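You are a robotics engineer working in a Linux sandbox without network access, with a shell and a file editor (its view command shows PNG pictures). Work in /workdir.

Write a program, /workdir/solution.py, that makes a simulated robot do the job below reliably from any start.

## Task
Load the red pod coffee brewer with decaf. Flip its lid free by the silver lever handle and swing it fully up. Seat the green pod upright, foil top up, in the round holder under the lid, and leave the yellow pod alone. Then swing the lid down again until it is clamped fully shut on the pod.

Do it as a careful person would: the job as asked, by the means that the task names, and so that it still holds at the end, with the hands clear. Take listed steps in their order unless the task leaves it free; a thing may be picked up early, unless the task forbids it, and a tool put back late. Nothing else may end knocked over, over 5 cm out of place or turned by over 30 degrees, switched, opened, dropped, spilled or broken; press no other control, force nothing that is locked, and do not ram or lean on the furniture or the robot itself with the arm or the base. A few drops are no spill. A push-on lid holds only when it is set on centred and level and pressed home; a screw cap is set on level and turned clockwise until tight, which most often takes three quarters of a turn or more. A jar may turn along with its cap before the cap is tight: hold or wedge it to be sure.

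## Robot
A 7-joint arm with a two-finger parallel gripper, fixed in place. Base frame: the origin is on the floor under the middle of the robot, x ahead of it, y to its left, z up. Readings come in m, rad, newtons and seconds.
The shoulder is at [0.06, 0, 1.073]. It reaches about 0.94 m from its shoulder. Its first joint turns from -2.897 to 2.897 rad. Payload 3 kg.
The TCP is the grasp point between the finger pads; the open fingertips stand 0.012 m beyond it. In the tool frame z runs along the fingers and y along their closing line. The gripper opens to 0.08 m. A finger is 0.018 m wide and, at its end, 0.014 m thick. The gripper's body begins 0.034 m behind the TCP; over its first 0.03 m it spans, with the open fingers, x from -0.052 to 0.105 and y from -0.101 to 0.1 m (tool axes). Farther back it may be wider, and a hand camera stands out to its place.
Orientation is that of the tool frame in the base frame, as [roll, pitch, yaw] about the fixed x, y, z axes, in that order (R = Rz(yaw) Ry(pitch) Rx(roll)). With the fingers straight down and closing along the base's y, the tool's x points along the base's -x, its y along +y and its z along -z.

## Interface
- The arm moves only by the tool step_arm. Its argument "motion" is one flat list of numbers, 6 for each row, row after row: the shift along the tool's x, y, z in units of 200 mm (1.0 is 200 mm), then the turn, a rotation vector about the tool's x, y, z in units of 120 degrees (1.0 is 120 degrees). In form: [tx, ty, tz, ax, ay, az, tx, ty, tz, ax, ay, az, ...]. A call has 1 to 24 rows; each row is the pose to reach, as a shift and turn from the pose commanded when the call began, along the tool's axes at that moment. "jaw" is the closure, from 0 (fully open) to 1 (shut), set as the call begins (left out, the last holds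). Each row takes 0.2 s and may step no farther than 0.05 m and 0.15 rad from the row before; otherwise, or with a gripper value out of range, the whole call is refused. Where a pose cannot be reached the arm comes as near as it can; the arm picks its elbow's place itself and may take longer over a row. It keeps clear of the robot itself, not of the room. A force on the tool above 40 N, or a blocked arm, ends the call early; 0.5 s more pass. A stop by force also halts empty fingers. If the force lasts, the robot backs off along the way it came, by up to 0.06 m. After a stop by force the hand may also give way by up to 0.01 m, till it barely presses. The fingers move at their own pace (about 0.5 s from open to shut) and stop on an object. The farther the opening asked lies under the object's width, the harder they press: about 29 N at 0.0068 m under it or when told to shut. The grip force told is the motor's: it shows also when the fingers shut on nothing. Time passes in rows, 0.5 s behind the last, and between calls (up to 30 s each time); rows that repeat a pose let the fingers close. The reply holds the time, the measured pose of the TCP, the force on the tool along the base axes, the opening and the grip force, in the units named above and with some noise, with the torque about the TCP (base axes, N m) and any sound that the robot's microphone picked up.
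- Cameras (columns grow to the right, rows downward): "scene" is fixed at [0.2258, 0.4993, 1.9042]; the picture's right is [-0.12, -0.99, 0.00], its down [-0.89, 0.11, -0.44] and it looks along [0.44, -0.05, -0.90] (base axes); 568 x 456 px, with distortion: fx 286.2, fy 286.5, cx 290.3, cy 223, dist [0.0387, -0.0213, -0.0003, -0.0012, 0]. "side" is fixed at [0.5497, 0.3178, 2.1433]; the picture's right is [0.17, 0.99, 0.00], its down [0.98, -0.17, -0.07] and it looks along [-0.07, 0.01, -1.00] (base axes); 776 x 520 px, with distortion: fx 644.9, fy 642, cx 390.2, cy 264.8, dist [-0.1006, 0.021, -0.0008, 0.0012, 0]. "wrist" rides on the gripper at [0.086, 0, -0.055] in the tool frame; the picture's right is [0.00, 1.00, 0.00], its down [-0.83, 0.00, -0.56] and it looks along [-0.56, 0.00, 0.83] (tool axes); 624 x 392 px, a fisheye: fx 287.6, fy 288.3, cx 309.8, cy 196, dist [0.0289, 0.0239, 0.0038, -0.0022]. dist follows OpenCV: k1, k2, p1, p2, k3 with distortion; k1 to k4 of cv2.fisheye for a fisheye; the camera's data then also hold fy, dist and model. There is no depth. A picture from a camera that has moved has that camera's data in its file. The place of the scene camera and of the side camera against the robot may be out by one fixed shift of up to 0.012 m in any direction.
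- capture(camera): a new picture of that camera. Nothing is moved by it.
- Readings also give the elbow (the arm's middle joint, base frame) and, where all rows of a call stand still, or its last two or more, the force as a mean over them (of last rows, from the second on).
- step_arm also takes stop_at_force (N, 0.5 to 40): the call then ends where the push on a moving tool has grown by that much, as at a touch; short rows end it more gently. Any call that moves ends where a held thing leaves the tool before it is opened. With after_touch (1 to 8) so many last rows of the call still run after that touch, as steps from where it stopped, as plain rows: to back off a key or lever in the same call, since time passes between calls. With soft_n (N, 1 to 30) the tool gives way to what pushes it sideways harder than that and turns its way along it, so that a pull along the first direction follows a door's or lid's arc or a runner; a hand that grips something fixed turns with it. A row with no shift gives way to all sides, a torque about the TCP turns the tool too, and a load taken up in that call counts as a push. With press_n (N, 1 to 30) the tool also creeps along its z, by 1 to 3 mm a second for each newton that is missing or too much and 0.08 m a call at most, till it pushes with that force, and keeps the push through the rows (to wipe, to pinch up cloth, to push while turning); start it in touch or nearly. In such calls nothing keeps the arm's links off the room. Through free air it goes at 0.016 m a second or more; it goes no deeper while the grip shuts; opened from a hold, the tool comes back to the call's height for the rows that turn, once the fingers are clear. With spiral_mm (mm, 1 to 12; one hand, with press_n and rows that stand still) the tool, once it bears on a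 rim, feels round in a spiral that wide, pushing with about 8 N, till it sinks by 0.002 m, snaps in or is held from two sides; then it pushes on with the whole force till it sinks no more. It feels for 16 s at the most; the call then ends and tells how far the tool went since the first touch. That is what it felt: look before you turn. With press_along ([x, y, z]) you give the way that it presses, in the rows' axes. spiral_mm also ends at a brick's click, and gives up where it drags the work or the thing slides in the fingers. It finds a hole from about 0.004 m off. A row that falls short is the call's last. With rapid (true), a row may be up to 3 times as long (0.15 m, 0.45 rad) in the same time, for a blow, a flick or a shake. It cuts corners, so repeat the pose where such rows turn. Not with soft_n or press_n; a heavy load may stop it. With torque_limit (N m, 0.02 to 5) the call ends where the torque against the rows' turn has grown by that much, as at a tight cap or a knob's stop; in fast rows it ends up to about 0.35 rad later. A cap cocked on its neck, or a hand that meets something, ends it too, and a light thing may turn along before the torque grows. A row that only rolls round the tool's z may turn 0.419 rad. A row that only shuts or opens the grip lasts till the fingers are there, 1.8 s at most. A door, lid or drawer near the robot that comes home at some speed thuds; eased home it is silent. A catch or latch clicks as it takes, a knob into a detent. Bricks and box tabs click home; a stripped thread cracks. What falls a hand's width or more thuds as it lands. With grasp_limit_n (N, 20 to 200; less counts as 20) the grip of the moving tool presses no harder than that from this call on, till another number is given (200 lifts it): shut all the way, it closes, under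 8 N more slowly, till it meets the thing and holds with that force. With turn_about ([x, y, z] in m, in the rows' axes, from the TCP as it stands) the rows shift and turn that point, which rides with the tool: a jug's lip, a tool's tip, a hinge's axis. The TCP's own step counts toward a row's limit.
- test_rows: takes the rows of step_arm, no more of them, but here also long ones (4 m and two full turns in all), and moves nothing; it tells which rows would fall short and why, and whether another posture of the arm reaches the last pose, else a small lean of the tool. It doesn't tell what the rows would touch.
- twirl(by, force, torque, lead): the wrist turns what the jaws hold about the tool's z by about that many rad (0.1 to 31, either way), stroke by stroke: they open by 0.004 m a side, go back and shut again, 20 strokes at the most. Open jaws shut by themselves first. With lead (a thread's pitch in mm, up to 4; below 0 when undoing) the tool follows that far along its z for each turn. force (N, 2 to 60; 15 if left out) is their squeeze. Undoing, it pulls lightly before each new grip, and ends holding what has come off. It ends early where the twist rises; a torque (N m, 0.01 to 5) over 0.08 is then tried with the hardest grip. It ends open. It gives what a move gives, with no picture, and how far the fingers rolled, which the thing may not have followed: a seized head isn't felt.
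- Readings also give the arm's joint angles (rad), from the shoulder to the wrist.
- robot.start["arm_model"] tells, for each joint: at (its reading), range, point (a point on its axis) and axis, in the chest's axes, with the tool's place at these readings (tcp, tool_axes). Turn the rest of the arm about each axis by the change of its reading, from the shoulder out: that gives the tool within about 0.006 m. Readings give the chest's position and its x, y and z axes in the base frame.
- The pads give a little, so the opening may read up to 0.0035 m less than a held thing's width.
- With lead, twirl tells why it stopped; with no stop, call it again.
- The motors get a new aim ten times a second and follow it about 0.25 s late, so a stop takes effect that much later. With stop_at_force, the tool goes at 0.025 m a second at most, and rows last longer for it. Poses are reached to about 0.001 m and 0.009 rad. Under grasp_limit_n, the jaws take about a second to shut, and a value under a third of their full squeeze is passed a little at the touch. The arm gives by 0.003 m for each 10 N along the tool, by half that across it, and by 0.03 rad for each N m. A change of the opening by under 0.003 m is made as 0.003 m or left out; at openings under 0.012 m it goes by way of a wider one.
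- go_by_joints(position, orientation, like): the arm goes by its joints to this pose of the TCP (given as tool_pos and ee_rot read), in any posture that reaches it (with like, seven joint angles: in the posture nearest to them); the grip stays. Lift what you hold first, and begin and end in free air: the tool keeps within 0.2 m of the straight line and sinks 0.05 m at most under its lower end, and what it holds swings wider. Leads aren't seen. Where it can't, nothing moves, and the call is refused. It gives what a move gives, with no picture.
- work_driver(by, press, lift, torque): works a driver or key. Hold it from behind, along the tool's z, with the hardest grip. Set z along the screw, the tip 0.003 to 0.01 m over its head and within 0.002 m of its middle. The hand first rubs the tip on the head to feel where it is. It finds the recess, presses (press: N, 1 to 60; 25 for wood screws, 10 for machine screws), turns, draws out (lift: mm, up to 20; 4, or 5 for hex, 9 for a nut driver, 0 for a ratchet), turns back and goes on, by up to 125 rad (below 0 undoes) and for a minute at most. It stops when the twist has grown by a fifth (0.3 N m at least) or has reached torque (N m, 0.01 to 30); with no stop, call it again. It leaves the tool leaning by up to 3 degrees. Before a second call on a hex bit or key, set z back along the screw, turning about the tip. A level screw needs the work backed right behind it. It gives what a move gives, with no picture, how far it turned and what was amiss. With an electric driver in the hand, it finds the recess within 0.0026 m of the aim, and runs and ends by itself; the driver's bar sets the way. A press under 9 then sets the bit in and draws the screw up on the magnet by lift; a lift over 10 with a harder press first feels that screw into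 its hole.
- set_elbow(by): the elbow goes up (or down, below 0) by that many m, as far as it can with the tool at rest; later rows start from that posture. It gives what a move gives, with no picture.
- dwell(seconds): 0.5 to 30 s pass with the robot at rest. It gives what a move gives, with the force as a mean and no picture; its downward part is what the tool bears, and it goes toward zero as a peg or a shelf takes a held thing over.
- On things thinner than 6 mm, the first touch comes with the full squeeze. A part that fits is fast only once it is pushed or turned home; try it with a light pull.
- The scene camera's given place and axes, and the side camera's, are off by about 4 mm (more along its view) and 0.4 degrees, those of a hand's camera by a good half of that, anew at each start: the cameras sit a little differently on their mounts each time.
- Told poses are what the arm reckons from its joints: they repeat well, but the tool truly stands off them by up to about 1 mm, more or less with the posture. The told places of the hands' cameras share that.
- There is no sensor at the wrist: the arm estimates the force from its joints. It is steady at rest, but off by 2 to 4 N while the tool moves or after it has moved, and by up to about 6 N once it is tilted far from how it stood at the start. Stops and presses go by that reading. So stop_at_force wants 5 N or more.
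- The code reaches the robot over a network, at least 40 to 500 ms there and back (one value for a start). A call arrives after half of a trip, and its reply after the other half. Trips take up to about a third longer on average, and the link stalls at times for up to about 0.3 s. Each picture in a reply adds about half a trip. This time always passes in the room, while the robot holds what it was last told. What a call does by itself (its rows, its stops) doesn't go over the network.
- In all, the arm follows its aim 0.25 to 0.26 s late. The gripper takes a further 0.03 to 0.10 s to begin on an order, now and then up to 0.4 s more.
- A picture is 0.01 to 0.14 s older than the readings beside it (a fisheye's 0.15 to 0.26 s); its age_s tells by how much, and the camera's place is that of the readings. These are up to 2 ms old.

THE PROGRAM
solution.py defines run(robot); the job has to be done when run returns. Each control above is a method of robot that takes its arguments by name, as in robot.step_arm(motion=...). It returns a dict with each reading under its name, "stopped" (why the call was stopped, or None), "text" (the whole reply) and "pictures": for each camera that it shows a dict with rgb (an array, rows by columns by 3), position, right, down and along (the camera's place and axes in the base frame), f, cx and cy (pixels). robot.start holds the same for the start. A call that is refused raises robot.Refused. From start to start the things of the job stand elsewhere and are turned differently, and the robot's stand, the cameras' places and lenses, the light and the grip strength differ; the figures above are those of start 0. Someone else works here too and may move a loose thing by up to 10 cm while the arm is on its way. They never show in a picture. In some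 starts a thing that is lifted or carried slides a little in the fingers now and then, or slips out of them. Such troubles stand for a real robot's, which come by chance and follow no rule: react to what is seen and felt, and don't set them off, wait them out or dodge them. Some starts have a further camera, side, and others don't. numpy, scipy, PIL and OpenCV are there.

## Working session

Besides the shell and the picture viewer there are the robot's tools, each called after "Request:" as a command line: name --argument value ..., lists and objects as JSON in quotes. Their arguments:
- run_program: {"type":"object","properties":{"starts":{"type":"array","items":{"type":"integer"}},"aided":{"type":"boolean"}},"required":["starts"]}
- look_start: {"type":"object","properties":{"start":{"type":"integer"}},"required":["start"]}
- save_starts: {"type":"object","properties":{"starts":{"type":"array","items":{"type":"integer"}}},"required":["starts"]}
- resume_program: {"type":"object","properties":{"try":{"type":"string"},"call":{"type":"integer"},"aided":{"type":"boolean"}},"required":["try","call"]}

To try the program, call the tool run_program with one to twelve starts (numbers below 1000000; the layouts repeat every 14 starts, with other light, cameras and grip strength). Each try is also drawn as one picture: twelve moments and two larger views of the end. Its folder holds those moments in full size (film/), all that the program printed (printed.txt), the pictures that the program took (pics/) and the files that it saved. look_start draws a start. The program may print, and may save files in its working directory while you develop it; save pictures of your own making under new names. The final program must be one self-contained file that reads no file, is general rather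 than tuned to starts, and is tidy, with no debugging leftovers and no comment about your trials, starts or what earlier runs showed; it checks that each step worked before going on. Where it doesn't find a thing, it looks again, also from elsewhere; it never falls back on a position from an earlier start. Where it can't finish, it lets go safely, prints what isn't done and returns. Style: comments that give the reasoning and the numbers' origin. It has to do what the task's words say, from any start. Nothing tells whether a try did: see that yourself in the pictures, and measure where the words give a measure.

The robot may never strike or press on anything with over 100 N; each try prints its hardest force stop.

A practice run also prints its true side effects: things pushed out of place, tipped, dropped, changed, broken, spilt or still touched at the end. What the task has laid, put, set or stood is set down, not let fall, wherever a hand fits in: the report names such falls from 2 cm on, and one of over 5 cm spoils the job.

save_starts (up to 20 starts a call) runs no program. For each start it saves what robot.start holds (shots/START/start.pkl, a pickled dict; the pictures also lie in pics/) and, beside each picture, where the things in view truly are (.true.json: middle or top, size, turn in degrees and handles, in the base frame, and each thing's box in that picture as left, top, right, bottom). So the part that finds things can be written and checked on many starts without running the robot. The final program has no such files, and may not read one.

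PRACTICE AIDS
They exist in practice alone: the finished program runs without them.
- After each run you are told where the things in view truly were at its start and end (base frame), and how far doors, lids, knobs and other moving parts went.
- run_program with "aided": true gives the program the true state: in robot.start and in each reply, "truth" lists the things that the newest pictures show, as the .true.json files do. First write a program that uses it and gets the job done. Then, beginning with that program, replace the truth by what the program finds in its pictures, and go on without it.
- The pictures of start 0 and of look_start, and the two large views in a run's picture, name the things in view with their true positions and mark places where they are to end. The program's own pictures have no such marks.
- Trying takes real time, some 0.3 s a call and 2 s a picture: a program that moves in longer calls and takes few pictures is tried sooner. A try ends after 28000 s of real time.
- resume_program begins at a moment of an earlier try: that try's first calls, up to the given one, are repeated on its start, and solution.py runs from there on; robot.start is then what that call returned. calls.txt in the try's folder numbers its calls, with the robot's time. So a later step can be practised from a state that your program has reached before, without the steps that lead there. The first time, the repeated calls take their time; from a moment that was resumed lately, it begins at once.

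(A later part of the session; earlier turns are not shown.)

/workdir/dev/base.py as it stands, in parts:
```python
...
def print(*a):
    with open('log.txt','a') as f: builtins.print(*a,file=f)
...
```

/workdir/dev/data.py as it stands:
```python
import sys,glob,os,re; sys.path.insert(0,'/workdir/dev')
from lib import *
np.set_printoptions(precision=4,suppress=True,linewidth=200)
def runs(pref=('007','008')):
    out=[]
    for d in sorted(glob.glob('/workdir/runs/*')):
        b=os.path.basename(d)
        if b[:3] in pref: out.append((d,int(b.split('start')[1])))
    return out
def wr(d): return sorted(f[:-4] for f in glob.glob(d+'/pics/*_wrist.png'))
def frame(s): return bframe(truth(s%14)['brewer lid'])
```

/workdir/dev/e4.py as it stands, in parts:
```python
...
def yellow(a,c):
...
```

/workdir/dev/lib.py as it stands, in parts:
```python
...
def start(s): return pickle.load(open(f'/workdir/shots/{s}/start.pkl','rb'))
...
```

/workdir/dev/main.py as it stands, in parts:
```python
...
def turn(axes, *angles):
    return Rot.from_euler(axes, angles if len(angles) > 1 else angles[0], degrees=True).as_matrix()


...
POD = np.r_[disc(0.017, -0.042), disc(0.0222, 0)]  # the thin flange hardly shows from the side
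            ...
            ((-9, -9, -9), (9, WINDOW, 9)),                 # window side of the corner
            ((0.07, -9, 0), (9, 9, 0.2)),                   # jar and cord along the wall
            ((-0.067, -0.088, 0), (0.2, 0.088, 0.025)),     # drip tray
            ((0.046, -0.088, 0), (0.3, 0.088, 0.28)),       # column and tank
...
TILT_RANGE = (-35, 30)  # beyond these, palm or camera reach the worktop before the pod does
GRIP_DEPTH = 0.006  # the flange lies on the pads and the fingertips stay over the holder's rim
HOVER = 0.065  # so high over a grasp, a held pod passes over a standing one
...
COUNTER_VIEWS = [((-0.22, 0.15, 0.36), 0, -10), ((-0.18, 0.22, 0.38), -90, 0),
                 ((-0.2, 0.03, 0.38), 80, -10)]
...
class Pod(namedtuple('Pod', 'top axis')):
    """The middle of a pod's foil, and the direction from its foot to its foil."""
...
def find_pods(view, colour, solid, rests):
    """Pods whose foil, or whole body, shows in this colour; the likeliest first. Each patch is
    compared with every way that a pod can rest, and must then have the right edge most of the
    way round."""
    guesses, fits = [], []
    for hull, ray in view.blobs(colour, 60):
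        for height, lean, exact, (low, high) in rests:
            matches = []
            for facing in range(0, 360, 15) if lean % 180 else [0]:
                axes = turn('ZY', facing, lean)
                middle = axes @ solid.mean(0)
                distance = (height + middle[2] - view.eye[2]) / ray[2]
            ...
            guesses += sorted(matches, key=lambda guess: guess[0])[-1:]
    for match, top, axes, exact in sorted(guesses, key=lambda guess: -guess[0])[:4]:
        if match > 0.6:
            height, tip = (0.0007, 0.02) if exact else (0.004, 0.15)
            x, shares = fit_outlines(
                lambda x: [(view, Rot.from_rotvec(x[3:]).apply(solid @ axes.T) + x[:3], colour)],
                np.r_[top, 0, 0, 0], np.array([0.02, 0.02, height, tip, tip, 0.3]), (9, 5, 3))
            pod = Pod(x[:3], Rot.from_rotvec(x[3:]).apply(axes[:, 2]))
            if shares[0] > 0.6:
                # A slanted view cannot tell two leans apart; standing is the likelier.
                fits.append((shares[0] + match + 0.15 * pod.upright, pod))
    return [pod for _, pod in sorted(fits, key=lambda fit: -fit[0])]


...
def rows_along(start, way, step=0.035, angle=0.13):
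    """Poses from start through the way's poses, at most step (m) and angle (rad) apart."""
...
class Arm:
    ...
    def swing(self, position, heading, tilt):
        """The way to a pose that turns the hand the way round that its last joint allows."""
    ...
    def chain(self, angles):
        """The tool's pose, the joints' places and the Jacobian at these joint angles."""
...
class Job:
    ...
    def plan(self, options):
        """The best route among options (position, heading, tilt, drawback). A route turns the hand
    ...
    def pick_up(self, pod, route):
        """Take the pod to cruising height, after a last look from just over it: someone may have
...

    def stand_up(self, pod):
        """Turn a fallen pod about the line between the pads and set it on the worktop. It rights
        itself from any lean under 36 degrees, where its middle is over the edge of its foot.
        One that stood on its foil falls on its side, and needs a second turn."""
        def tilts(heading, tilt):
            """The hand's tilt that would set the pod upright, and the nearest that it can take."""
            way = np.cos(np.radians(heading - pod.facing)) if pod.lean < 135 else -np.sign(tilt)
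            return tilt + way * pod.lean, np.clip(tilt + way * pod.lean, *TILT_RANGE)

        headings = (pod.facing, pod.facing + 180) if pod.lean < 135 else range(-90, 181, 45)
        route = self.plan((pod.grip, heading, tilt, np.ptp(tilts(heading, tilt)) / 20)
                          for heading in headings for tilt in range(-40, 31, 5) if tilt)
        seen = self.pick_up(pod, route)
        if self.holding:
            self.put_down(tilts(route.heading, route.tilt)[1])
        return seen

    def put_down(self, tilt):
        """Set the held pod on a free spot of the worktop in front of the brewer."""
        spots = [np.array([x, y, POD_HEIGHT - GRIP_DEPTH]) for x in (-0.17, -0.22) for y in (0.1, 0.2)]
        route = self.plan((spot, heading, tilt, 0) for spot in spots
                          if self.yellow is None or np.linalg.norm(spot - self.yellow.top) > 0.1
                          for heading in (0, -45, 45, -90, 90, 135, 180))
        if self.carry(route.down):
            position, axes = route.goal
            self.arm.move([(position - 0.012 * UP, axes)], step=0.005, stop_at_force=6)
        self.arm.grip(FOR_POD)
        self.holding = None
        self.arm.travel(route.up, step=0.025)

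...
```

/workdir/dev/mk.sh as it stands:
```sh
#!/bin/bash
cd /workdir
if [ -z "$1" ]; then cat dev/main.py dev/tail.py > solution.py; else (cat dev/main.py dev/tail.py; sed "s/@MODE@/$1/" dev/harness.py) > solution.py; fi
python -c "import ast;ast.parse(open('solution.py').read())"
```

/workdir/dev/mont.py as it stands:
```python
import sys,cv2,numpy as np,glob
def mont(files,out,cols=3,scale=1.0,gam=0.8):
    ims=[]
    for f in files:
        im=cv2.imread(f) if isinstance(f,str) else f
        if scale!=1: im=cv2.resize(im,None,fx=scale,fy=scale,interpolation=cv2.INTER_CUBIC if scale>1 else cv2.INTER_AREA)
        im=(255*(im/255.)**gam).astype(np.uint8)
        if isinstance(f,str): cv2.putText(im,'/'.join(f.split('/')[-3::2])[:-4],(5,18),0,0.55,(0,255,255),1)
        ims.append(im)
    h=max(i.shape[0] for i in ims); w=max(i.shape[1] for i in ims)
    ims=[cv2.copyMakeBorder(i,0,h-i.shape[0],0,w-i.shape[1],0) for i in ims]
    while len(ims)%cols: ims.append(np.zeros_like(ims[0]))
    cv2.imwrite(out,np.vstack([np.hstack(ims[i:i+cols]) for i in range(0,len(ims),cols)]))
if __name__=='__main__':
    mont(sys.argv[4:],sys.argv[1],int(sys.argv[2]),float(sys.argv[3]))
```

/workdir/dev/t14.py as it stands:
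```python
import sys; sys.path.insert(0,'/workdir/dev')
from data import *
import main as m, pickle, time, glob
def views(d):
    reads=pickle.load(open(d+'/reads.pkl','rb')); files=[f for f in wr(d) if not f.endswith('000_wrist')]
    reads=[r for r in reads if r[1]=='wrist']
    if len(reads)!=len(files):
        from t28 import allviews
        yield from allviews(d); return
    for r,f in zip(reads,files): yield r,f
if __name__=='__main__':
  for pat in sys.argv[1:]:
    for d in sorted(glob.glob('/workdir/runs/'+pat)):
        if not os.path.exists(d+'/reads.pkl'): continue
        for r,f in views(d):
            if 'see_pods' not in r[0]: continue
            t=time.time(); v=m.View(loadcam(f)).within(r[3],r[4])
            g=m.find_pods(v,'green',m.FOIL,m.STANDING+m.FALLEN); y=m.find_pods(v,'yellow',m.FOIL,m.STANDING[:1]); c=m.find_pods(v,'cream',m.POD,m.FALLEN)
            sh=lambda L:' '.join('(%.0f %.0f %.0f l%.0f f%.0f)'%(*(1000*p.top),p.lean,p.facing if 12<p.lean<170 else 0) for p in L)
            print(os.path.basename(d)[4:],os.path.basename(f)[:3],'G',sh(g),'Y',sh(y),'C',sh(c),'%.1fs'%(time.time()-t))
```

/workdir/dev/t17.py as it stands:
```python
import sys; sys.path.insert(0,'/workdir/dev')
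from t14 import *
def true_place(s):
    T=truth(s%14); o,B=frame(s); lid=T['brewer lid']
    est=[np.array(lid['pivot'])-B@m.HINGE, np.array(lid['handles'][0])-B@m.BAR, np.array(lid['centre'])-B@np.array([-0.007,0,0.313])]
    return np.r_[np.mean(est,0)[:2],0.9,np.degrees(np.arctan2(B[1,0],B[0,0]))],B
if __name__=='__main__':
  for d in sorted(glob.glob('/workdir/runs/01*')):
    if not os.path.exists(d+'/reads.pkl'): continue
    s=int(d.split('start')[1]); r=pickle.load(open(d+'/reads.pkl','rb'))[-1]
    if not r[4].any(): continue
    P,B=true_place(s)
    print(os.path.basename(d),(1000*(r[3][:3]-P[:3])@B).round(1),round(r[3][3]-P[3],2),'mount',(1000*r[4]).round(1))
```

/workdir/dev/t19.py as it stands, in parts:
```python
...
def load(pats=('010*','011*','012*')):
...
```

Request:
run_program --starts '[13,0,1,4]' --aided true

```text
start 13: the program ran to its end; ended at 285 s after 148 calls; force stops 0; side effects: none; picture: runs/019_start13/film.png
truly, at the start (base frame, m): brewer lid middle [0.225, 0.659, 1.213], turned to -0.0 degrees (shut 0.0, open 95.0); decaf pod middle [0.055, 0.437, 0.92], turned 166.0 degrees; brewer pod holder top [0.225, 0.666, 1.179], turned 0.0 degrees; back window lock middle [0.497, 0.395, 1.573], turned to 0.0 degrees (shut 0.0, open 100.0); back window middle [0.498, 0.405, 1.315], slid to 0.0 (shut 0.0, open 0.36)
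truly, at the end (base frame, m): brewer lid middle [0.225, 0.659, 1.213], turned to -0.0 degrees (shut 0.0, open 95.0); decaf pod middle [-0.004, 0.514, 0.92], turned -113.0 degrees; brewer pod holder top [0.225, 0.666, 1.179], turned 0.0 degrees; breakfast blend pod middle [-0.07, 0.43, 0.92], turned -90.0 degrees; sugar jar lid middle [-0.05, 0.795, 1.055], turned -90.0 degrees; mercury glass sugar jar middle [-0.05, 0.795, 0.965], turned -90.0 degrees; pod coffee brewer middle [0.225, 0.759, 1.055], turned 0.0 degrees; plug middle [-0.21, 0.784, 0.916], turned 0.0 degrees; pod coffee brewer cord middle [-0.058, 0.886, 0.93]; small cup button middle [0.195, 0.798, 1.214], slid to -0.0 (shut 0.0, open 0.004); pod coffee brewer plug middle [-0.19, 0.904, 1.08], turned 0.0 degrees; large cup button middle [0.255, 0.798, 1.214], slid to -0.0 (shut 0.0, open 0.004); brewer water tank middle [0.225, 0.891, 1.032], turned 0.0 degrees
truly, parts that move: brewer lid turns from 0 (shut) to 95 (open) degrees: -0 at the start, -0 to -0 on the way, -0 at the end; back window lock turns from 0 (shut) to 100 (open) degrees: 0 at the start, 0 to 0 on the way, 0 at the end; back window slides from 0 (shut) to 360 (open) mm: 0 at the start, 0 to 0 on the way, 0 at the end; small cup button slides from 0 (shut) to 4 (open) mm: -0 at the start, -0 to -0 on the way, -0 at the end; large cup button slides from 0 (shut) to 4 (open) mm: -0 at the start, -0 to -0 on the way, -0 at the end
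LIFT 0 0.0072 0.0459 0.0459 True
LIFT 1 0.002 0.0459 0.0459 True
LIFT 2 0.0072 0.0459 0.0459 True
LIFT 3 0.002 0.0459 0.0459 True
LIFT 4 0.0072 0.0459 0.0459 True
LIFT 5 0.002 0.0459 0.0459 True
The pod has slipped out of the fingers.
LIFT 6 0.0072 0.0459 0.0683 False
LIFT 8 0.0072 0.0462 0.0462 True
LIFT 9 0.002 0.0459 0.0459 True
The pod has slipped out of the fingers.
LIFT 10 0.0072 0.0459 0.0675 False
LIFT 11 0.002 0.0459 0.0459 True
LIFT 12 0.0072 0.0462 0.0462 True
LIFT 13 0.002 0.0459 0.0459 True
Not done: seating the green pod, shutting the lid (data only).

start 0: the program ran to its end; ended at 251 s after 139 calls; force stops 0; side effects: none; picture: runs/019_start0/film.png
truly, at the start (base frame, m): brewer lid middle [0.625, 0.378, 1.213], turned to -0.0 degrees (shut 0.0, open 95.0); decaf pod middle [0.473, 0.422, 0.92], turned -50.0 degrees; brewer pod holder top [0.63, 0.383, 1.179], turned -45.0 degrees; back window middle [0.638, 0.005, 1.315], slid to 0.0 (shut 0.0, open 0.36); back window lock middle [0.631, -0.001, 1.573], turned to 0.0 degrees (shut 0.0, open 100.0)
truly, at the end (base frame, m): brewer lid middle [0.625, 0.378, 1.213], turned to -0.0 degrees (shut 0.0, open 95.0); decaf pod middle [0.475, 0.431, 0.92], turned -47.0 degrees; brewer pod holder top [0.63, 0.383, 1.179], turned -45.0 degrees; pod coffee brewer middle [0.696, 0.448, 1.055], turned -45.0 degrees; breakfast blend pod middle [0.255, 0.424, 0.92], turned -135.0 degrees; sugar jar lid middle [0.527, 0.668, 1.055], turned -135.0 degrees; mercury glass sugar jar middle [0.527, 0.668, 0.965], turned -135.0 degrees; small cup button middle [0.702, 0.497, 1.214], slid to -0.0 (shut 0.0, open 0.004); brewer water tank middle [0.789, 0.541, 1.032], turned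 -45.0 degrees; pod coffee brewer cord middle [0.586, 0.738, 0.93]; large cup button middle [0.745, 0.455, 1.214], slid to -0.0 (shut 0.0, open 0.004); plug middle [0.406, 0.774, 0.916], turned -45.0 degrees; pod coffee brewer plug middle [0.505, 0.844, 1.08], turned -45.0 degrees
truly, parts that move: brewer lid turns from 0 (shut) to 95 (open) degrees: -0 at the start, -0 to -0 on the way, -0 at the end; back window slides from 0 (shut) to 360 (open) mm: 0 at the start, 0 to 0 on the way, 0 at the end; back window lock turns from 0 (shut) to 100 (open) degrees: 0 at the start, 0 to 0 on the way, 0 at the end; small cup button slides from 0 (shut) to 4 (open) mm: -0 at the start, -0 to -0 on the way, -0 at the end; large cup button slides from 0 (shut) to 4 (open) mm: -0 at the start, -0 to -0 on the way, -0 at the end
LIFT 0 0.0072 0.046 0.046 True
LIFT 1 0.002 0.046 0.046 True
LIFT 2 0.0072 0.046 0.046 True
LIFT 3 0.002 0.0458 0.0458 True
LIFT 4 0.0072 0.046 0.046 True
LIFT 5 0.002 0.0458 0.046 True
LIFT 6 0.0072 0.0462 0.0462 True
LIFT 7 0.002 0.0458 0.0458 True
LIFT 8 0.0072 0.046 0.046 True
LIFT 9 0.002 0.046 0.046 True
LIFT 10 0.0072 0.046 0.046 True
LIFT 11 0.002 0.046 0.046 True
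LIFT 12 0.0072 0.046 0.046 True
LIFT 13 0.002 0.046 0.046 True
Not done: seating the green pod, shutting the lid (data only).

start 1: the program ran to its end; ended at 266 s after 138 calls; force stops 0; side effects: none; picture: runs/019_start1/film.png
truly, at the start (base frame, m): brewer lid middle [0.696, 0.378, 1.213], turned to -0.0 degrees (shut 0.0, open 95.0); decaf pod middle [0.383, 0.288, 0.92], turned 47.0 degrees
truly, at the end (base frame, m): brewer lid middle [0.696, 0.378, 1.213], turned to -0.0 degrees (shut 0.0, open 95.0); decaf pod middle [0.414, 0.223, 0.92], turned 46.0 degrees; breakfast blend pod middle [0.325, 0.424, 0.92], turned -135.0 degrees; corner drawer middle [0.56, 0.301, 0.717], slid to 0.0 (shut 0.0, open 0.368); pod coffee brewer middle [0.766, 0.448, 1.055], turned -45.0 degrees
truly, parts that move: brewer lid turns from 0 (shut) to 95 (open) degrees: -0 at the start, -0 to -0 on the way, -0 at the end; back window slides from 0 (shut) to 360 (open) mm: 0 at the start, 0 to 0 on the way, 0 at the end; back window lock turns from 0 (shut) to 100 (open) degrees: 0 at the start, 0 to 0 on the way, 0 at the end; small cup button slides from 0 (shut) to 4 (open) mm: -0 at the start, -0 to -0 on the way, -0 at the end; large cup button slides from 0 (shut) to 4 (open) mm: -0 at the start, -0 to -0 on the way, -0 at the end; corner drawer slides from 0 (shut) to 368 (open) mm: 0 at the start, 0 to 0 on the way, 0 at the end
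LIFT 0 0.0072 0.0 0.0 False
LIFT 1 0.002 0.0458 0.0458 True
LIFT 2 0.0072 0.0461 0.0461 True
LIFT 3 0.002 0.0458 0.0458 True
LIFT 4 0.0072 0.0461 0.0461 True
LIFT 5 0.002 0.0458 0.0458 True
LIFT 6 0.0072 0.0461 0.0461 True
LIFT 7 0.002 0.0458 0.0458 True
LIFT 8 0.0072 0.0463 0.0463 True
LIFT 9 0.002 0.0458 0.0458 True
LIFT 10 0.0072 0.0458 0.0458 True
LIFT 11 0.002 0.0458 0.0458 True
LIFT 12 0.0072 0.0461 0.0461 True
LIFT 13 0.002 0.0458 0.0458 True
Not done: seating the green pod, shutting the lid (data only).

start 4: the program ran to its end; ended at 268 s after 141 calls; force stops 0; side effects: none; picture: runs/019_start4/film.png
truly, at the start (base frame, m): brewer lid middle [0.625, 0.378, 1.213], turned to -0.0 degrees (shut 0.0, open 95.0); decaf pod middle [0.348, 0.286, 0.92], turned -97.0 degrees; brewer pod holder top [0.63, 0.383, 1.179], turned -45.0 degrees; back window lock middle [0.631, -0.001, 1.573], turned to 0.0 degrees (shut 0.0, open 100.0); back window middle [0.638, 0.005, 1.315], slid to 0.0 (shut 0.0, open 0.36)
truly, at the end (base frame, m): brewer lid middle [0.625, 0.378, 1.213], turned to -0.0 degrees (shut 0.0, open 95.0); decaf pod middle [0.35, 0.278, 0.92], turned -111.0 degrees; brewer pod holder top [0.63, 0.383, 1.179], turned -45.0 degrees; breakfast blend pod middle [0.255, 0.424, 0.92], turned -135.0 degrees; pod coffee brewer middle [0.696, 0.448, 1.055], turned -45.0 degrees; sugar jar lid middle [0.527, 0.668, 1.055], turned -135.0 degrees; mercury glass sugar jar middle [0.527, 0.668, 0.965], turned -135.0 degrees
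truly, parts that move: brewer lid turns from 0 (shut) to 95 (open) degrees: -0 at the start, -0 to -0 on the way, -0 at the end; back window lock turns from 0 (shut) to 100 (open) degrees: 0 at the start, 0 to 0 on the way, 0 at the end; back window slides from 0 (shut) to 360 (open) mm: 0 at the start, 0 to 0 on the way, 0 at the end; small cup button slides from 0 (shut) to 4 (open) mm: -0 at the start, -0 to -0 on the way, -0 at the end; large cup button slides from 0 (shut) to 4 (open) mm: -0 at the start, -0 to -0 on the way, -0 at the end
LIFT 0 0.0072 0.046 0.046 True
LIFT 1 0.002 0.046 0.046 True
LIFT 2 0.0072 0.046 0.046 True
LIFT 3 0.002 0.046 0.046 True
The pod has slipped out of the fingers.
LIFT 4 0.0072 0.046 0.068 False
LIFT 5 0.002 0.046 0.046 True
LIFT 6 0.0072 0.046 0.046 True
LIFT 7 0.002 0.046 0.046 True
LIFT 8 0.0072 0.046 0.046 True
LIFT 9 0.002 0.046 0.046 True
LIFT 10 0.0072 0.0464 0.0464 True
LIFT 11 0.002 0.046 0.046 True
The pod has slipped out of the fingers.
LIFT 12 0.0072 0.046 0.068 False
LIFT 13 0.002 0.046 0.046 True
Not done: seating the green pod, shutting the lid (data only).
```

```bash
cd /workdir; python - <<'E'
s=open('dev/main.py').read()
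s=s.replace("GRIP_DEPTH = 0.006  # the flange lies on the pads and the fingertips stay over the holder's rim",
"GRIP_DEPTH = 0.001  # of the TCP under the foil: the thin flange has to lie well inside the pads")
open('dev/main.py','w').write(s)
E
python dev/t14.py 017_start13 017_start5 | cut -c1-170; grep -A12 "t=190.1" runs/017_start13/log.txt | grep FIT | cut -c1-200;  grep -A8 "t=194.8" runs/017_start13/log.txt | grep FIT | cut -c1-200
```

```text
start13 034 G (-230 170 41 l0 f0) Y (-237 295 41 l0 f0) C (-225 172 0 l179 f0) 0.2s
start13 036 G (-230 170 41 l0 f0) Y (-237 294 41 l0 f0) C  0.1s
start13 048 G (-276 136 24 l80 f-146) Y (-236 295 41 l0 f0) C (-277 136 23 l80 f-146) 0.2s
start13 051 G (-276 136 23 l80 f-145) Y  C  0.2s
start13 069 G (-151 199 41 l0 f0) Y (-237 294 41 l0 f0) C  0.2s
start13 071 G (-152 199 41 l0 f0) Y  C  0.1s
start13 082 G  Y (-236 295 41 l0 f0) C (-147 249 23 l80 f86) 0.2s
start13 085 G  Y  C (-146 248 23 l80 f86) 0.1s
start13 096 G (-147 280 41 l0 f0) Y (-236 295 41 l0 f0) C (-141 283 0 l180 f0) (-130 296 23 l80 f48) 0.2s
start13 100 G (-145 279 41 l0 f0) Y  C  0.2s
start13 112 G  Y (-237 295 41 l0 f0) C (-111 303 23 l80 f20) 0.2s
start13 114 G  Y (-235 295 41 l0 f0) C  0.2s
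start13 118 G  Y (-236 295 41 l0 f0) C (-111 303 23 l80 f22) 0.2s
start13 120 G  Y (-234 295 41 l0 f0) C  0.1s
start13 124 G  Y (-236 294 41 l0 f0) C (-111 303 23 l80 f19) 0.2s
start13 126 G  Y (-235 295 41 l0 f0) C (-111 304 23 l80 f21) 0.2s
start13 142 G (-187 97 41 l0 f0) Y (-236 295 41 l0 f0) C (-180 93 -0 l180 f0) 0.2s
start13 144 G (-188 97 41 l0 f0) Y  C  0.1s
start13 160 G (-1 0 322 l0 f0) (-3 0 324 l3 f0) (8 0 311 l90 f180) Y  C  0.1s
start5 033 G (-76 327 41 l0 f0) (-67 334 24 l79 f-140) Y (-237 295 41 l0 f0) C  0.1s
start5 035 G (-76 327 41 l0 f0) Y  C  0.1s
start5 049 G  Y (-237 295 41 l0 f0) C (-8 104 23 l80 f-61) 0.1s
   FIT find_pods yellow [-0.2367  0.2941  0.041   0.      0.      0.    ] -> [-0.2367  0.2948  0.041   0.0024 -0.0002 -0.0001] [1.]
   FIT find_pods cream [-0.108   0.3006  0.0235  0.      0.      0.    ] -> [-0.1112  0.303   0.0235  0.0003 -0.0012  0.0863] [0.8]
   FIT find_pods cream [-0.1284  0.2949  0.      0.      0.      0.    ] -> [-0.1269  0.2956  0.      0.0012  0.0011  0.0209] [0.48]
   FIT find_pods cream [-0.2195  0.2866  0.0235  0.      0.      0.    ] -> [-0.2138  0.2943  0.0235  0.0031  0.0049  0.3316] [0.47]
   FIT find_pods cream [-0.2343  0.3008  0.      0.      0.      0.    ] -> [-0.234   0.3014 -0.      0.0043 -0.0025  0.0077] [0.42]
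   FIT find_pods yellow [-0.2332  0.2948  0.041   0.      0.      0.    ] -> [-0.2345  0.2951  0.0412  0.0003  0.0038  0.0014] [1.]
   FIT find_pods cream [-0.11    0.3063  0.0235  0.      0.      0.    ] -> [-0.1099  0.3033  0.0232  0.004  -0.0082 -0.171 ] [0.59]
   FIT find_pods cream [-0.2416  0.2956  0.      0.      0.      0.    ] -> [-0.2407  0.2945 -0.     -0.0013  0.0024 -0.0944] [0.34]
   FIT find_pods cream [-0.1281  0.2959  0.      0.      0.      0.    ] -> [-0.1295  0.2958  0.0002 -0.0035  0.0162 -0.017 ] [0.3]
   FIT find_pods yellow [-0.2332  0.2948  0.041   0.      0.      0.    ] -> [-0.2345  0.2951  0.0412  0.0003  0.0038  0.0014] [1.]
   FIT find_pods cream [-0.11    0.3063  0.0235  0.      0.      0.    ] -> [-0.1099  0.3033  0.0232  0.004  -0.0082 -0.171 ] [0.59]
   FIT find_pods cream [-0.2416  0.2956  0.      0.      0.      0.    ] -> [-0.2407  0.2945 -0.     -0.0013  0.0024 -0.0944] [0.34]
   FIT find_pods cream [-0.1281  0.2959  0.      0.      0.      0.    ] -> [-0.1295  0.2958  0.0002 -0.0035  0.0162 -0.017 ] [0.3]
   FIT find_pods cream [-0.2319  0.2777  0.0235  0.      0.      0.    ] -> [-0.2389  0.2748  0.0234  0.0034  0.0012 -0.2738] [0.28]
```

```bash
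cd /workdir; python dev/mont.py /tmp/m.png 2 1.3 runs/017_start13/pics/114_wrist.png runs/017_start5/pics/049_wrist.png
```

```text
(no output)
```

View /tmp/m.png

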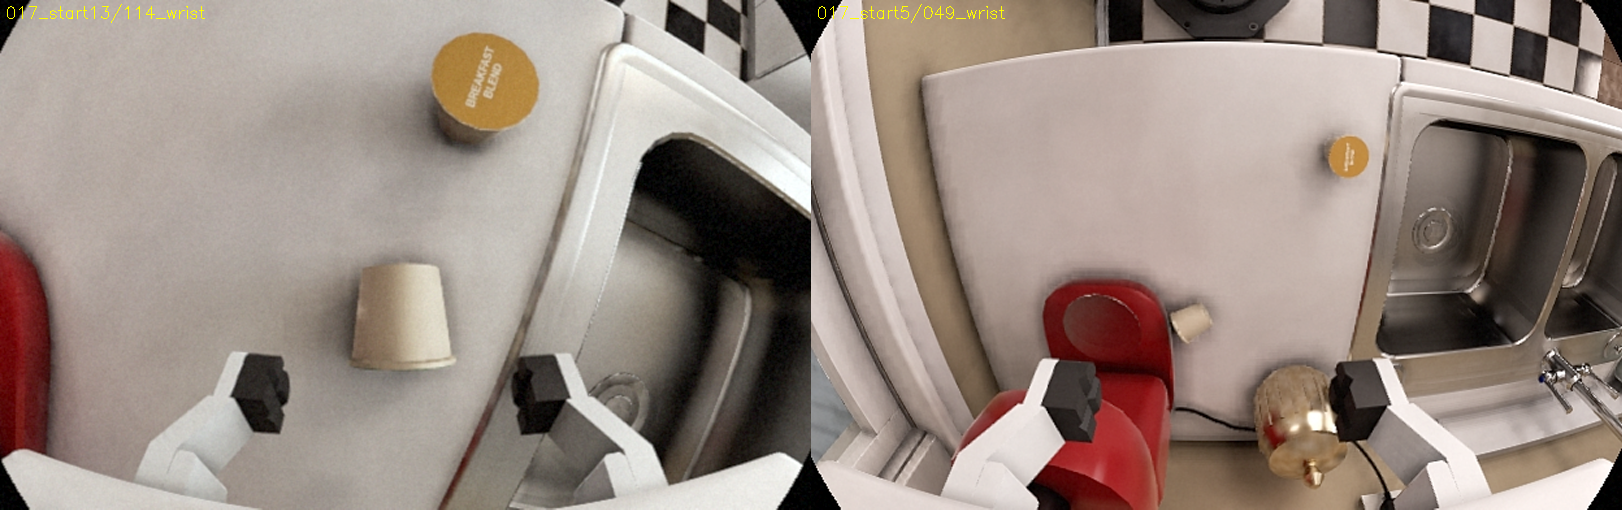

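```bash
cd /workdir; cat > dev/t31.py <<'E'
import sys; sys.path.insert(0,'/workdir/dev')
from t21 import *
rng=np.random.default_rng(int(sys.argv[1]))
class Done(Exception): pass
res=[]
for k in range(int(sys.argv[2])):
    s=int(rng.integers(14)); st=start(s); j=m.Job(types.SimpleNamespace(start=st)); P,B=true_place(s); j.arm.place=P
    d=sorted(glob.glob(f'/workdir/runs/0*_start{s}'))
    # arm at the first counter view
    rows=m.rows_along(j.arm.pose,j.arm.swing(*m.COUNTER_VIEWS[0]))
    ang=np.array(j.arm.reply['joint angles'])
    for p,a in rows:
        for _ in range(5):
            pos,ax,pts,J=j.arm.chain(ang); e=np.r_[p-pos,Rot.from_matrix(a@ax.T).as_rotvec()]; ang=ang+J.T@np.linalg.solve(J@J.T+1e-4*np.eye(6),e)
    F=m.turn('Z',P[3]); j.arm.reply=dict(st,**{'joint angles':ang,'tool_pos':F@p+P[:3],'ee_rot':Rot.from_matrix(F@a).as_euler('xyz')})
    j.yellow=m.Pod(np.array([-0.236,0.294,0.041]),m.UP)
    while True:
        c=np.array([rng.uniform(-0.33,0.03),rng.uniform(-0.02,0.33)]); f=rng.uniform(-180,180); ax=m.turn('ZY',f,80)[:,2]
        top=np.r_[c+0.02*ax[:2],0.0235]; pts=m.POD@m.turn('ZY',f,80).T+top
        if ((pts[:,0]>-0.067)&(pts[:,1]<0.088)).any() or np.linalg.norm(c-j.yellow.top[:2])<0.05: continue
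        break
    def pick(pod,route): raise Done((route.heading-f+90)%180-90,route.tilt)
    j.pick_up=pick
    try: j.stand_up(m.Pod(top,ax))
    except Done as e: res.append(1)
    except m.Trouble: res.append(0); print(s,top.round(3),round(f))
print(np.mean(res))
E
(time python dev/t31.py 0 80 > /tmp/a.txt) 2>&1 | grep real & python dev/t31.py 1 80; wait; cat /tmp/a.txt
```

```text
8 [-0.022  0.168  0.024] -86
9 [-0.011  0.126  0.024] -81
0 [0.009 0.138 0.024] 32
13 [-0.012  0.191  0.024] -92
11 [0.028 0.217 0.024] 70
2 [0.009 0.333 0.024] 107
1 [0.027 0.227 0.024] -58
10 [-0.294  0.333  0.024] 52
11 [-0.091  0.056  0.024] -36
0.8875
real	0m20.272s
3 [-0.211  0.331  0.024] 173
12 [-0.032  0.236  0.024] -94
2 [0.031 0.146 0.024] -27
13 [0.047 0.307 0.024] -14
3 [-0.176  0.256  0.024] 76
1 [0.012 0.299 0.024] -126
12 [0.011 0.309 0.024] 116
6 [-0.105  0.009  0.024] 79
10 [-0.002  0.142  0.024] -56
8 [-0.292  0.299  0.024] 48
8 [0.047 0.252 0.024] -5
5 [-0.288  0.244  0.024] 116
0 [-0.046  0.131  0.024] 173
13 [0.02  0.176 0.024] 91
6 [-0.278  0.325  0.024] 66
11 [-0.115  0.044  0.024] 81
7 [-0.088  0.077  0.024] -117
0.7875
```

```bash
cd /workdir; python - <<'E'
s=open('dev/main.py').read()
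s=s.replace("""            ((0.07, -9, 0), (9, 9, 0.2)),                   # jar and cord along the wall
""","""            ((0.14, -9, 0), (9, 9, 0.2)),                   # cord and plug along the wall
            ((0.07, 0.19, 0), (9, 0.35, 0.2)),              # sugar jar
""")
old=s[s.index("        headings = (pod.facing, pod.facing + 180)"):s.index("        seen = self.pick_up(pod, route)\n        if self.holding:\n            self.put_down(tilts")]
new='''        # Along the pod is best; up to 20 degrees askew, the closing pads turn it into line.
        headings = [(pod.facing + way + askew, abs(askew) / 10) for askew in (0, -20, 20)
                    for way in ((0, 180) if pod.lean < 135 else (0, 90, 180, 270))]
        route = self.plan((pod.grip, heading, tilt, drawback + np.ptp(tilts(heading, tilt)) / 20)
                          for heading, drawback in headings for tilt in range(-40, 31, 5) if tilt)
'''
s=s.replace(old,new)
s=s.replace("way = np.cos(np.radians(heading - pod.facing)) if pod.lean < 135 else -np.sign(tilt)","way = np.sign(np.cos(np.radians(heading - pod.facing)) if pod.lean < 135 else -tilt)")
s=s.replace("if shares[0] > 0.6:\n                # A slanted","if shares[0] > 0.5:\n                # A slanted")
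s=s.replace("and must then have the right edge most of the\n    way round.","and must then have the right edge over half\n    the way round.")
open('dev/main.py','w').write(s)
E
(time python dev/t31.py 0 80 > /tmp/a.txt) 2>&1 | grep real & python dev/t31.py 1 80; wait; cat /tmp/a.txt; grep -h -o '"name": "\(mercury[^"]*\|pod coffee brewer cord\|plug\|pod coffee brewer plug\|brewer water tank\)"[^}]*' shots/0/pics/000_scene.true.json | cut -c1-200; python - <<'E'
import json,glob,sys
sys.path.insert(0,'/workdir/dev')
from t17 import *
for s in (0,5,13,7):
    P,B=true_place(s); seen={}
    for f in glob.glob(f'/workdir/shots/{s}/pics/*.true.json'):
        T=json.load(open(f)); T=T if isinstance(T,list) else T.get('things',T)
        for t in T:
            p=t.get('middle') or t.get('top'); seen[t['name']]=((np.array(p)-P[:3])@B).round(3),t.get('size')
    print(s,{k:v for k,v in seen.items() if abs(v[0][1])<0.6 and 'button' not in k})
E
```

```text
0 [0.009 0.138 0.024] 32
11 [0.028 0.217 0.024] 70
1 [0.027 0.227 0.024] -58
10 [-0.294  0.333  0.024] 52
0.95
real	0m50.313s
3 [-0.211  0.331  0.024] 173
13 [0.047 0.307 0.024] -14
1 [0.012 0.299 0.024] -126
12 [0.011 0.309 0.024] 116
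6 [-0.105  0.009  0.024] 79
8 [0.047 0.252 0.024] -5
0 [-0.046  0.131  0.024] 173
13 [0.02  0.176 0.024] 91
6 [-0.278  0.325  0.024] 66
7 [-0.088  0.077  0.024] -117
0.875Traceback (most recent call last):
  File "<stdin>", line 9, in <module>
TypeError: unsupported operand type(s) for -: 'NoneType' and 'float'
```

```bash
cd /workdir; python - <<'E'
import json,glob,sys
sys.path.insert(0,'/workdir/dev')
from t17 import *
for s in (0,5,13,7):
    P,B=true_place(s); seen={}
    for f in glob.glob(f'/workdir/shots/{s}/pics/*.true.json'):
        T=json.load(open(f)); T=T if isinstance(T,list) else T.get('things',T)
        for t in T:
            p=t.get('middle') or t.get('top')
            if p: seen[t['name']]=((np.array(p)-P[:3])@B).round(3).tolist(),t.get('size')
    print(s,{k:v for k,v in seen.items() if abs(v[0][1])<0.6 and 'button' not in k and 'window' not in k})
E
dev/mk.sh holder
```

```text
0 {'brewer pod holder': ([0.0, 0.0, 0.279], [0.052, 0.052])}
5 {}
13 {'brewer pod holder': ([0.0, 0.0, 0.279], [0.052, 0.052])}
7 {'brewer pod holder': ([-0.0, -0.001, 0.279], [0.052, 0.052])}
```

Request:
run_program --starts '[0,1,3,6,10,11]' --aided true

```text
start 0: the program ran to its end; ended at 85 s after 41 calls; force stops 0; side effects: pod tipped; decaf pod was let fall 2 cm into its place; picture: runs/020_start0/film.png
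truly, at the start (base frame, m): brewer lid middle [0.625, 0.378, 1.213], turned to -0.0 degrees (shut 0.0, open 95.0); decaf pod middle [0.473, 0.422, 0.92], turned -50.0 degrees; brewer pod holder top [0.63, 0.383, 1.179], turned -45.0 degrees; back window middle [0.638, 0.005, 1.315], slid to 0.0 (shut 0.0, open 0.36); back window lock middle [0.631, -0.001, 1.573], turned to 0.0 degrees (shut 0.0, open 100.0)
truly, at the end (base frame, m): brewer lid middle [0.678, 0.43, 1.307], turned to 94.8 degrees (shut 0.0, open 95.0); decaf pod middle [0.629, 0.384, 1.207], turned 7.0 degrees; brewer pod holder top [0.63, 0.383, 1.179], turned -45.0 degrees; large cup button middle [0.745, 0.455, 1.214], slid to -0.0 (shut 0.0, open 0.004); small cup button middle [0.702, 0.497, 1.214], slid to -0.0 (shut 0.0, open 0.004); pod coffee brewer middle [0.696, 0.448, 1.055], turned -45.0 degrees; back window middle [0.638, 0.005, 1.315], slid to 0.0 (shut 0.0, open 0.36); brewer water tank middle [0.789, 0.541, 1.032], turned -45.0 degrees; back window lock middle [0.631, -0.001, 1.573], turned to 0.0 degrees (shut 0.0, open 100.0); sugar jar lid middle [0.527, 0.668, 1.055], turned -135.0 degrees
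truly, parts that move: brewer lid turns from 0 (shut) to 95 (open) degrees: -0 at the start, -0 to 95 on the way, 94.8 at the end; back window slides from 0 (shut) to 360 (open) mm: 0 at the start, 0 to 0 on the way, 0 at the end; back window lock turns from 0 (shut) to 100 (open) degrees: 0 at the start, 0 to 0 on the way, 0 at the end; small cup button slides from 0 (shut) to 4 (open) mm: -0 at the start, -0 to -0 on the way, -0 at the end; large cup button slides from 0 (shut) to 4 (open) mm: -0 at the start, -0 to -0 on the way, -0 at the end
The lid is up, at 94.5 degrees.
HARNESS drop over holder [-0.0039 -0.0069  0.    ] 0.3568686528911324
The pod leans by 39 degrees.
Not done: seating the green pod, shutting the lid (there is no room for the hand at the pod).

start 1: the program ran to its end; ended at 119 s after 53 calls; force stops 0; side effects: decaf pod was let fall 3 cm into its place; picture: runs/020_start1/film.png
truly, at the start (base frame, m): brewer lid middle [0.696, 0.378, 1.213], turned to -0.0 degrees (shut 0.0, open 95.0); decaf pod middle [0.383, 0.288, 0.92], turned 47.0 degrees
truly, at the end (base frame, m): brewer lid middle [0.696, 0.378, 1.213], turned to -0.0 degrees (shut 0.0, open 95.0); decaf pod middle [0.701, 0.378, 1.201], turned 48.0 degrees; back window middle [0.709, 0.005, 1.315], slid to 0.0 (shut 0.0, open 0.36); back window lock middle [0.702, -0.001, 1.573], turned to 0.0 degrees (shut 0.0, open 100.0); small cup button middle [0.773, 0.497, 1.214], slid to -0.0 (shut 0.0, open 0.004); large cup button middle [0.815, 0.455, 1.214], slid to -0.0 (shut 0.0, open 0.004); pod coffee brewer middle [0.766, 0.448, 1.055], turned -45.0 degrees
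truly, parts that move: brewer lid turns from 0 (shut) to 95 (open) degrees: -0 at the start, -0 to 95 on the way, -0 at the end; back window slides from 0 (shut) to 360 (open) mm: 0 at the start, 0 to 0 on the way, 0 at the end; back window lock turns from 0 (shut) to 100 (open) degrees: 0 at the start, 0 to 0 on the way, 0 at the end; small cup button slides from 0 (shut) to 4 (open) mm: -0 at the start, -0 to -0 on the way, -0 at the end; large cup button slides from 0 (shut) to 4 (open) mm: -0 at the start, -0 to -0 on the way, -0 at the end; corner drawer slides from 0 (shut) to 368 (open) mm: 0 at the start, 0 to 0 on the way, 0 at the end
The lid is up, at 94.4 degrees.
HARNESS drop over holder [-0.0026  0.0009  0.    ] 0.35783874045718034
The pod is seated, 5.5 mm off centre.
The lid is shut, at -0.1 degrees.
The brewer is loaded with the decaf pod and shut.

start 3: the program ran to its end; ended at 152 s after 70 calls; force stops 0; side effects: none; picture: runs/020_start3/film.png
truly, at the start (base frame, m): brewer lid middle [0.59, 0.413, 1.213], turned to -0.0 degrees (shut 0.0, open 95.0); decaf pod middle [0.332, 0.315, 0.92], turned 34.0 degrees; brewer pod holder top [0.595, 0.418, 1.179], turned -45.0 degrees
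truly, at the end (base frame, m): brewer lid middle [0.59, 0.413, 1.213], turned to -0.0 degrees (shut 0.0, open 95.0); decaf pod middle [0.594, 0.418, 1.201], turned 79.0 degrees; brewer pod holder top [0.595, 0.418, 1.179], turned -45.0 degrees; large cup button middle [0.709, 0.49, 1.214], slid to -0.0 (shut 0.0, open 0.004); small cup button middle [0.667, 0.533, 1.214], slid to -0.0 (shut 0.0, open 0.004); back window middle [0.603, 0.04, 1.315], slid to 0.0 (shut 0.0, open 0.36); back window lock middle [0.596, 0.034, 1.573], turned to 0.0 degrees (shut 0.0, open 100.0); pod coffee brewer middle [0.66, 0.484, 1.055], turned -45.0 degrees
truly, parts that move: brewer lid turns from 0 (shut) to 95 (open) degrees: -0 at the start, -0 to 95 on the way, -0 at the end; back window slides from 0 (shut) to 360 (open) mm: 0 at the start, 0 to 0 on the way, 0 at the end; back window lock turns from 0 (shut) to 100 (open) degrees: 0 at the start, 0 to 0 on the way, 0 at the end; small cup button slides from 0 (shut) to 4 (open) mm: -0 at the start, -0 to -0 on the way, -0 at the end; large cup button slides from 0 (shut) to 4 (open) mm: -0 at the start, -0 to -0 on the way, -0 at the end
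The lid is up, at 95.2 degrees.
HARNESS drop over holder [-0.0208 -0.0074  0.    ] 0.3579138428282283
The pod is seated, 1.8 mm off centre.
The lid is shut, at -0.2 degrees.
The brewer is loaded with the decaf pod and shut.

start 6: the program ran to its end; ended at 80 s after 40 calls; force stops 0; side effects: decaf pod was let fall 3 cm into its place; picture: runs/020_start6/film.png
truly, at the start (base frame, m): brewer lid middle [0.625, 0.378, 1.213], turned to -0.0 degrees (shut 0.0, open 95.0); decaf pod middle [0.439, 0.476, 0.92], turned 115.0 degrees; back window lock middle [0.631, -0.001, 1.573], turned to 0.0 degrees (shut 0.0, open 100.0); back window middle [0.638, 0.005, 1.315], slid to 0.0 (shut 0.0, open 0.36)
truly, at the end (base frame, m): brewer lid middle [0.678, 0.43, 1.307], turned to 94.7 degrees (shut 0.0, open 95.0); decaf pod middle [0.631, 0.382, 1.207], turned 126.0 degrees; brewer pod holder top [0.63, 0.383, 1.179], turned -45.0 degrees; large cup button middle [0.745, 0.455, 1.214], slid to -0.0 (shut 0.0, open 0.004); small cup button middle [0.702, 0.497, 1.214], slid to -0.0 (shut 0.0, open 0.004); pod coffee brewer middle [0.696, 0.448, 1.055], turned -45.0 degrees; back window middle [0.638, 0.005, 1.315], slid to 0.0 (shut 0.0, open 0.36); brewer water tank middle [0.789, 0.541, 1.032], turned -45.0 degrees; back window lock middle [0.631, -0.001, 1.573], turned to 0.0 degrees (shut 0.0, open 100.0); sugar jar lid middle [0.527, 0.668, 1.055], turned -135.0 degrees
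truly, parts that move: brewer lid turns from 0 (shut) to 95 (open) degrees: -0 at the start, -0 to 95 on the way, 94.7 at the end; back window lock turns from 0 (shut) to 100 (open) degrees: 0 at the start, 0 to 0 on the way, 0 at the end; back window slides from 0 (shut) to 360 (open) mm: 0 at the start, 0 to 0 on the way, 0 at the end; small cup button slides from 0 (shut) to 4 (open) mm: -0 at the start, -0 to -0 on the way, -0 at the end; large cup button slides from 0 (shut) to 4 (open) mm: -0 at the start, -0 to -0 on the way, -0 at the end
The lid is up, at 94.4 degrees.
HARNESS drop over holder [-0.0065 -0.0014  0.    ] 0.3598759109396558
The pod leans by 36 degrees.
Not done: seating the green pod, shutting the lid (there is no room for the hand at the pod).

start 10: the program ran to its end; ended at 181 s after 78 calls; force stops 0; side effects: none; picture: runs/020_start10/film.png
truly, at the start (base frame, m): brewer lid middle [0.625, 0.307, 1.213], turned to -0.0 degrees (shut 0.0, open 95.0); decaf pod middle [0.29, 0.281, 0.92], turned 134.0 degrees; back window lock middle [0.631, -0.072, 1.573], turned to 0.0 degrees (shut 0.0, open 100.0); back window middle [0.638, -0.066, 1.315], slid to 0.0 (shut 0.0, open 0.36)
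truly, at the end (base frame, m): brewer lid middle [0.625, 0.307, 1.213], turned to -0.0 degrees (shut 0.0, open 95.0); decaf pod middle [0.632, 0.312, 1.201], turned 49.0 degrees; small cup button middle [0.702, 0.426, 1.214], slid to -0.0 (shut 0.0, open 0.004); large cup button middle [0.745, 0.384, 1.214], slid to -0.0 (shut 0.0, open 0.004); back window middle [0.638, -0.066, 1.315], slid to 0.0 (shut 0.0, open 0.36); back window lock middle [0.631, -0.072, 1.573], turned to 0.0 degrees (shut 0.0, open 100.0); pod coffee brewer middle [0.696, 0.377, 1.055], turned -45.0 degrees
truly, parts that move: brewer lid turns from 0 (shut) to 95 (open) degrees: -0 at the start, -0 to 95 on the way, -0 at the end; back window lock turns from 0 (shut) to 100 (open) degrees: 0 at the start, 0 to 0 on the way, 0 at the end; back window slides from 0 (shut) to 360 (open) mm: 0 at the start, 0 to 0 on the way, 0 at the end; small cup button slides from 0 (shut) to 4 (open) mm: -0 at the start, -0 to -0 on the way, -0 at the end; large cup button slides from 0 (shut) to 4 (open) mm: -0 at the start, -0 to -0 on the way, -0 at the end
The lid is up, at 94.7 degrees.
The pod is not as it was seen before.
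HARNESS drop over holder [-0.0206  0.012   0.    ] 0.3471060309120896
The pod is seated, 0.9 mm off centre.
The lid is shut, at -0.4 degrees.
The brewer is loaded with the decaf pod and shut.

start 11: the program ran to its end; ended at 130 s after 61 calls; force stops 0; side effects: decaf pod was let fall 4 cm into its place; picture: runs/020_start11/film.png
truly, at the start (base frame, m): brewer lid middle [0.661, 0.413, 1.213], turned to -0.0 degrees (shut 0.0, open 95.0); decaf pod middle [0.434, 0.472, 0.92], turned -84.0 degrees
truly, at the end (base frame, m): brewer lid middle [0.661, 0.413, 1.213], turned to -0.0 degrees (shut 0.0, open 95.0); decaf pod middle [0.668, 0.415, 1.201], turned -102.0 degrees; back window middle [0.674, 0.04, 1.315], slid to 0.0 (shut 0.0, open 0.36); back window lock middle [0.666, 0.034, 1.573], turned to 0.0 degrees (shut 0.0, open 100.0); large cup button middle [0.78, 0.49, 1.214], slid to -0.0 (shut 0.0, open 0.004); small cup button middle [0.738, 0.532, 1.214], slid to -0.0 (shut 0.0, open 0.004); pod coffee brewer middle [0.731, 0.484, 1.055], turned -45.0 degrees
truly, parts that move: brewer lid turns from 0 (shut) to 95 (open) degrees: -0 at the start, -0 to 95 on the way, -0 at the end; back window slides from 0 (shut) to 360 (open) mm: 0 at the start, 0 to 0 on the way, 0 at the end; back window lock turns from 0 (shut) to 100 (open) degrees: 0 at the start, 0 to 0 on the way, 0 at the end; small cup button slides from 0 (shut) to 4 (open) mm: -0 at the start, -0 to -0 on the way, -0 at the end; large cup button slides from 0 (shut) to 4 (open) mm: -0 at the start, -0 to -0 on the way, -0 at the end
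The lid is up, at 92.8 degrees.
HARNESS drop over holder [-0.0031 -0.0109  0.    ] 0.36539548276219697
The pod is seated, 4.3 mm off centre.
The lid is shut, at -0.0 degrees.
The brewer is loaded with the decaf pod and shut.
```

```bash
cd /workdir; python dev/t14.py 020_start0 020_start6 020_start3 020_start10 | cut -c1-150; python - <<'E'
s=open('dev/main.py').read()
old=s[s.index("    def stand_up(self, pod):"):s.index("    def put_down(self, tilt):")]
print(old)
E
python dev/mont.py /tmp/m.png 2 1.3 $(ls runs/020_start0/pics/*wrist.png | tail -1) $(ls runs/020_start6/pics/*wrist.png | tail -1); tail -3 runs/020_start0/calls.txt runs/020_start6/calls.txt
```

```text
start0 034 G (-84 139 41 l0 f0) Y (-237 294 41 l0 f0) C (-61 138 23 l80 f0) (-78 138 -0 l180 f0) 0.2s
start0 037 G (-84 140 41 l0 f0) Y  C  0.2s
start0 054 G (1 14 325 l38 f75) Y  C (2 15 325 l39 f72) (17 15 306 l80 f42) 0.1s
start6 033 G (-69 200 41 l0 f0) (-56 203 24 l80 f-168) Y (-236 294 41 l0 f0) C (-47 206 23 l80 f18) (-63 201 -0 l180 f0) 0.2s
start6 035 G (-71 202 41 l0 f0) Y  C  0.1s
start6 051 G  Y  C (12 -4 325 l36 f-15) (24 -5 307 l63 f-13) 0.1s
start3 034 G (-259 113 41 l0 f0) Y (-237 294 41 l0 f0) C  0.2s
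start3 037 G (-260 114 41 l0 f0) Y  C  0.1s
start3 054 G (-9 -9 331 l12 f0) (-12 -8 333 l8 f0) Y  C  0.1s
start3 056 G (-20 -8 341 l2 f0) Y  C  0.1s
start3 074 G (-2 1 322 l0 f0) (-4 1 324 l2 f0) (5 0 312 l88 f180) Y  C  0.1s
start10 035 G (-262 219 41 l0 f0) Y (-237 294 41 l0 f0) C (-260 223 0 l180 f0) 0.2s
start10 039 G  Y (-236 293 41 l1 f0) C  0.1s
start10 043 G (-275 129 41 l0 f0) Y (-237 294 41 l0 f0) C  0.2s
start10 047 G (-275 127 41 l0 f0) Y (-236 292 41 l1 f0) C  0.1s
start10 066 G (-16 15 334 l9 f0) Y  C  0.2s
start10 068 G (-22 14 340 l5 f0) Y  C  0.2s
start10 086 G (1 -1 322 l0 f0) (-2 -1 325 l1 f0) (8 -1 312 l89 f179) Y  C  0.1s
    def stand_up(self, pod):
        """Turn a fallen pod about the line between the pads and set it on the worktop. It rights
        itself from any lean under 36 degrees, where its middle is over the edge of its foot.
        One that stood on its foil falls on its side, and needs a second turn."""
        def tilts(heading, tilt):
            """The hand's tilt that would set the pod upright, and the nearest that it can take."""
            way = np.sign(np.cos(np.radians(heading - pod.facing)) if pod.lean < 135 else -tilt)
            return tilt + way * pod.lean, np.clip(tilt + way * pod.lean, *TILT_RANGE)

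        # Along the pod is best; up to 20 degrees askew, the closing pads turn it into line.
        headings = [(pod.facing + way + askew, abs(askew) / 10) for askew in (0, -20, 20)
                    for way in ((0, 180) if pod.lean < 135 else (0, 90, 180, 270))]
        route = self.plan((pod.grip, heading, tilt, drawback + np.ptp(tilts(heading, tilt)) / 20)
                          for heading, drawback in headings for tilt in range(-40, 31, 5) if tilt)
        seen = self.pick_up(pod, route)
        if self.holding:
            self.put_down(tilts(route.heading, route.tilt)[1])
        return seen

tail: option used in invalid context -- 3
```

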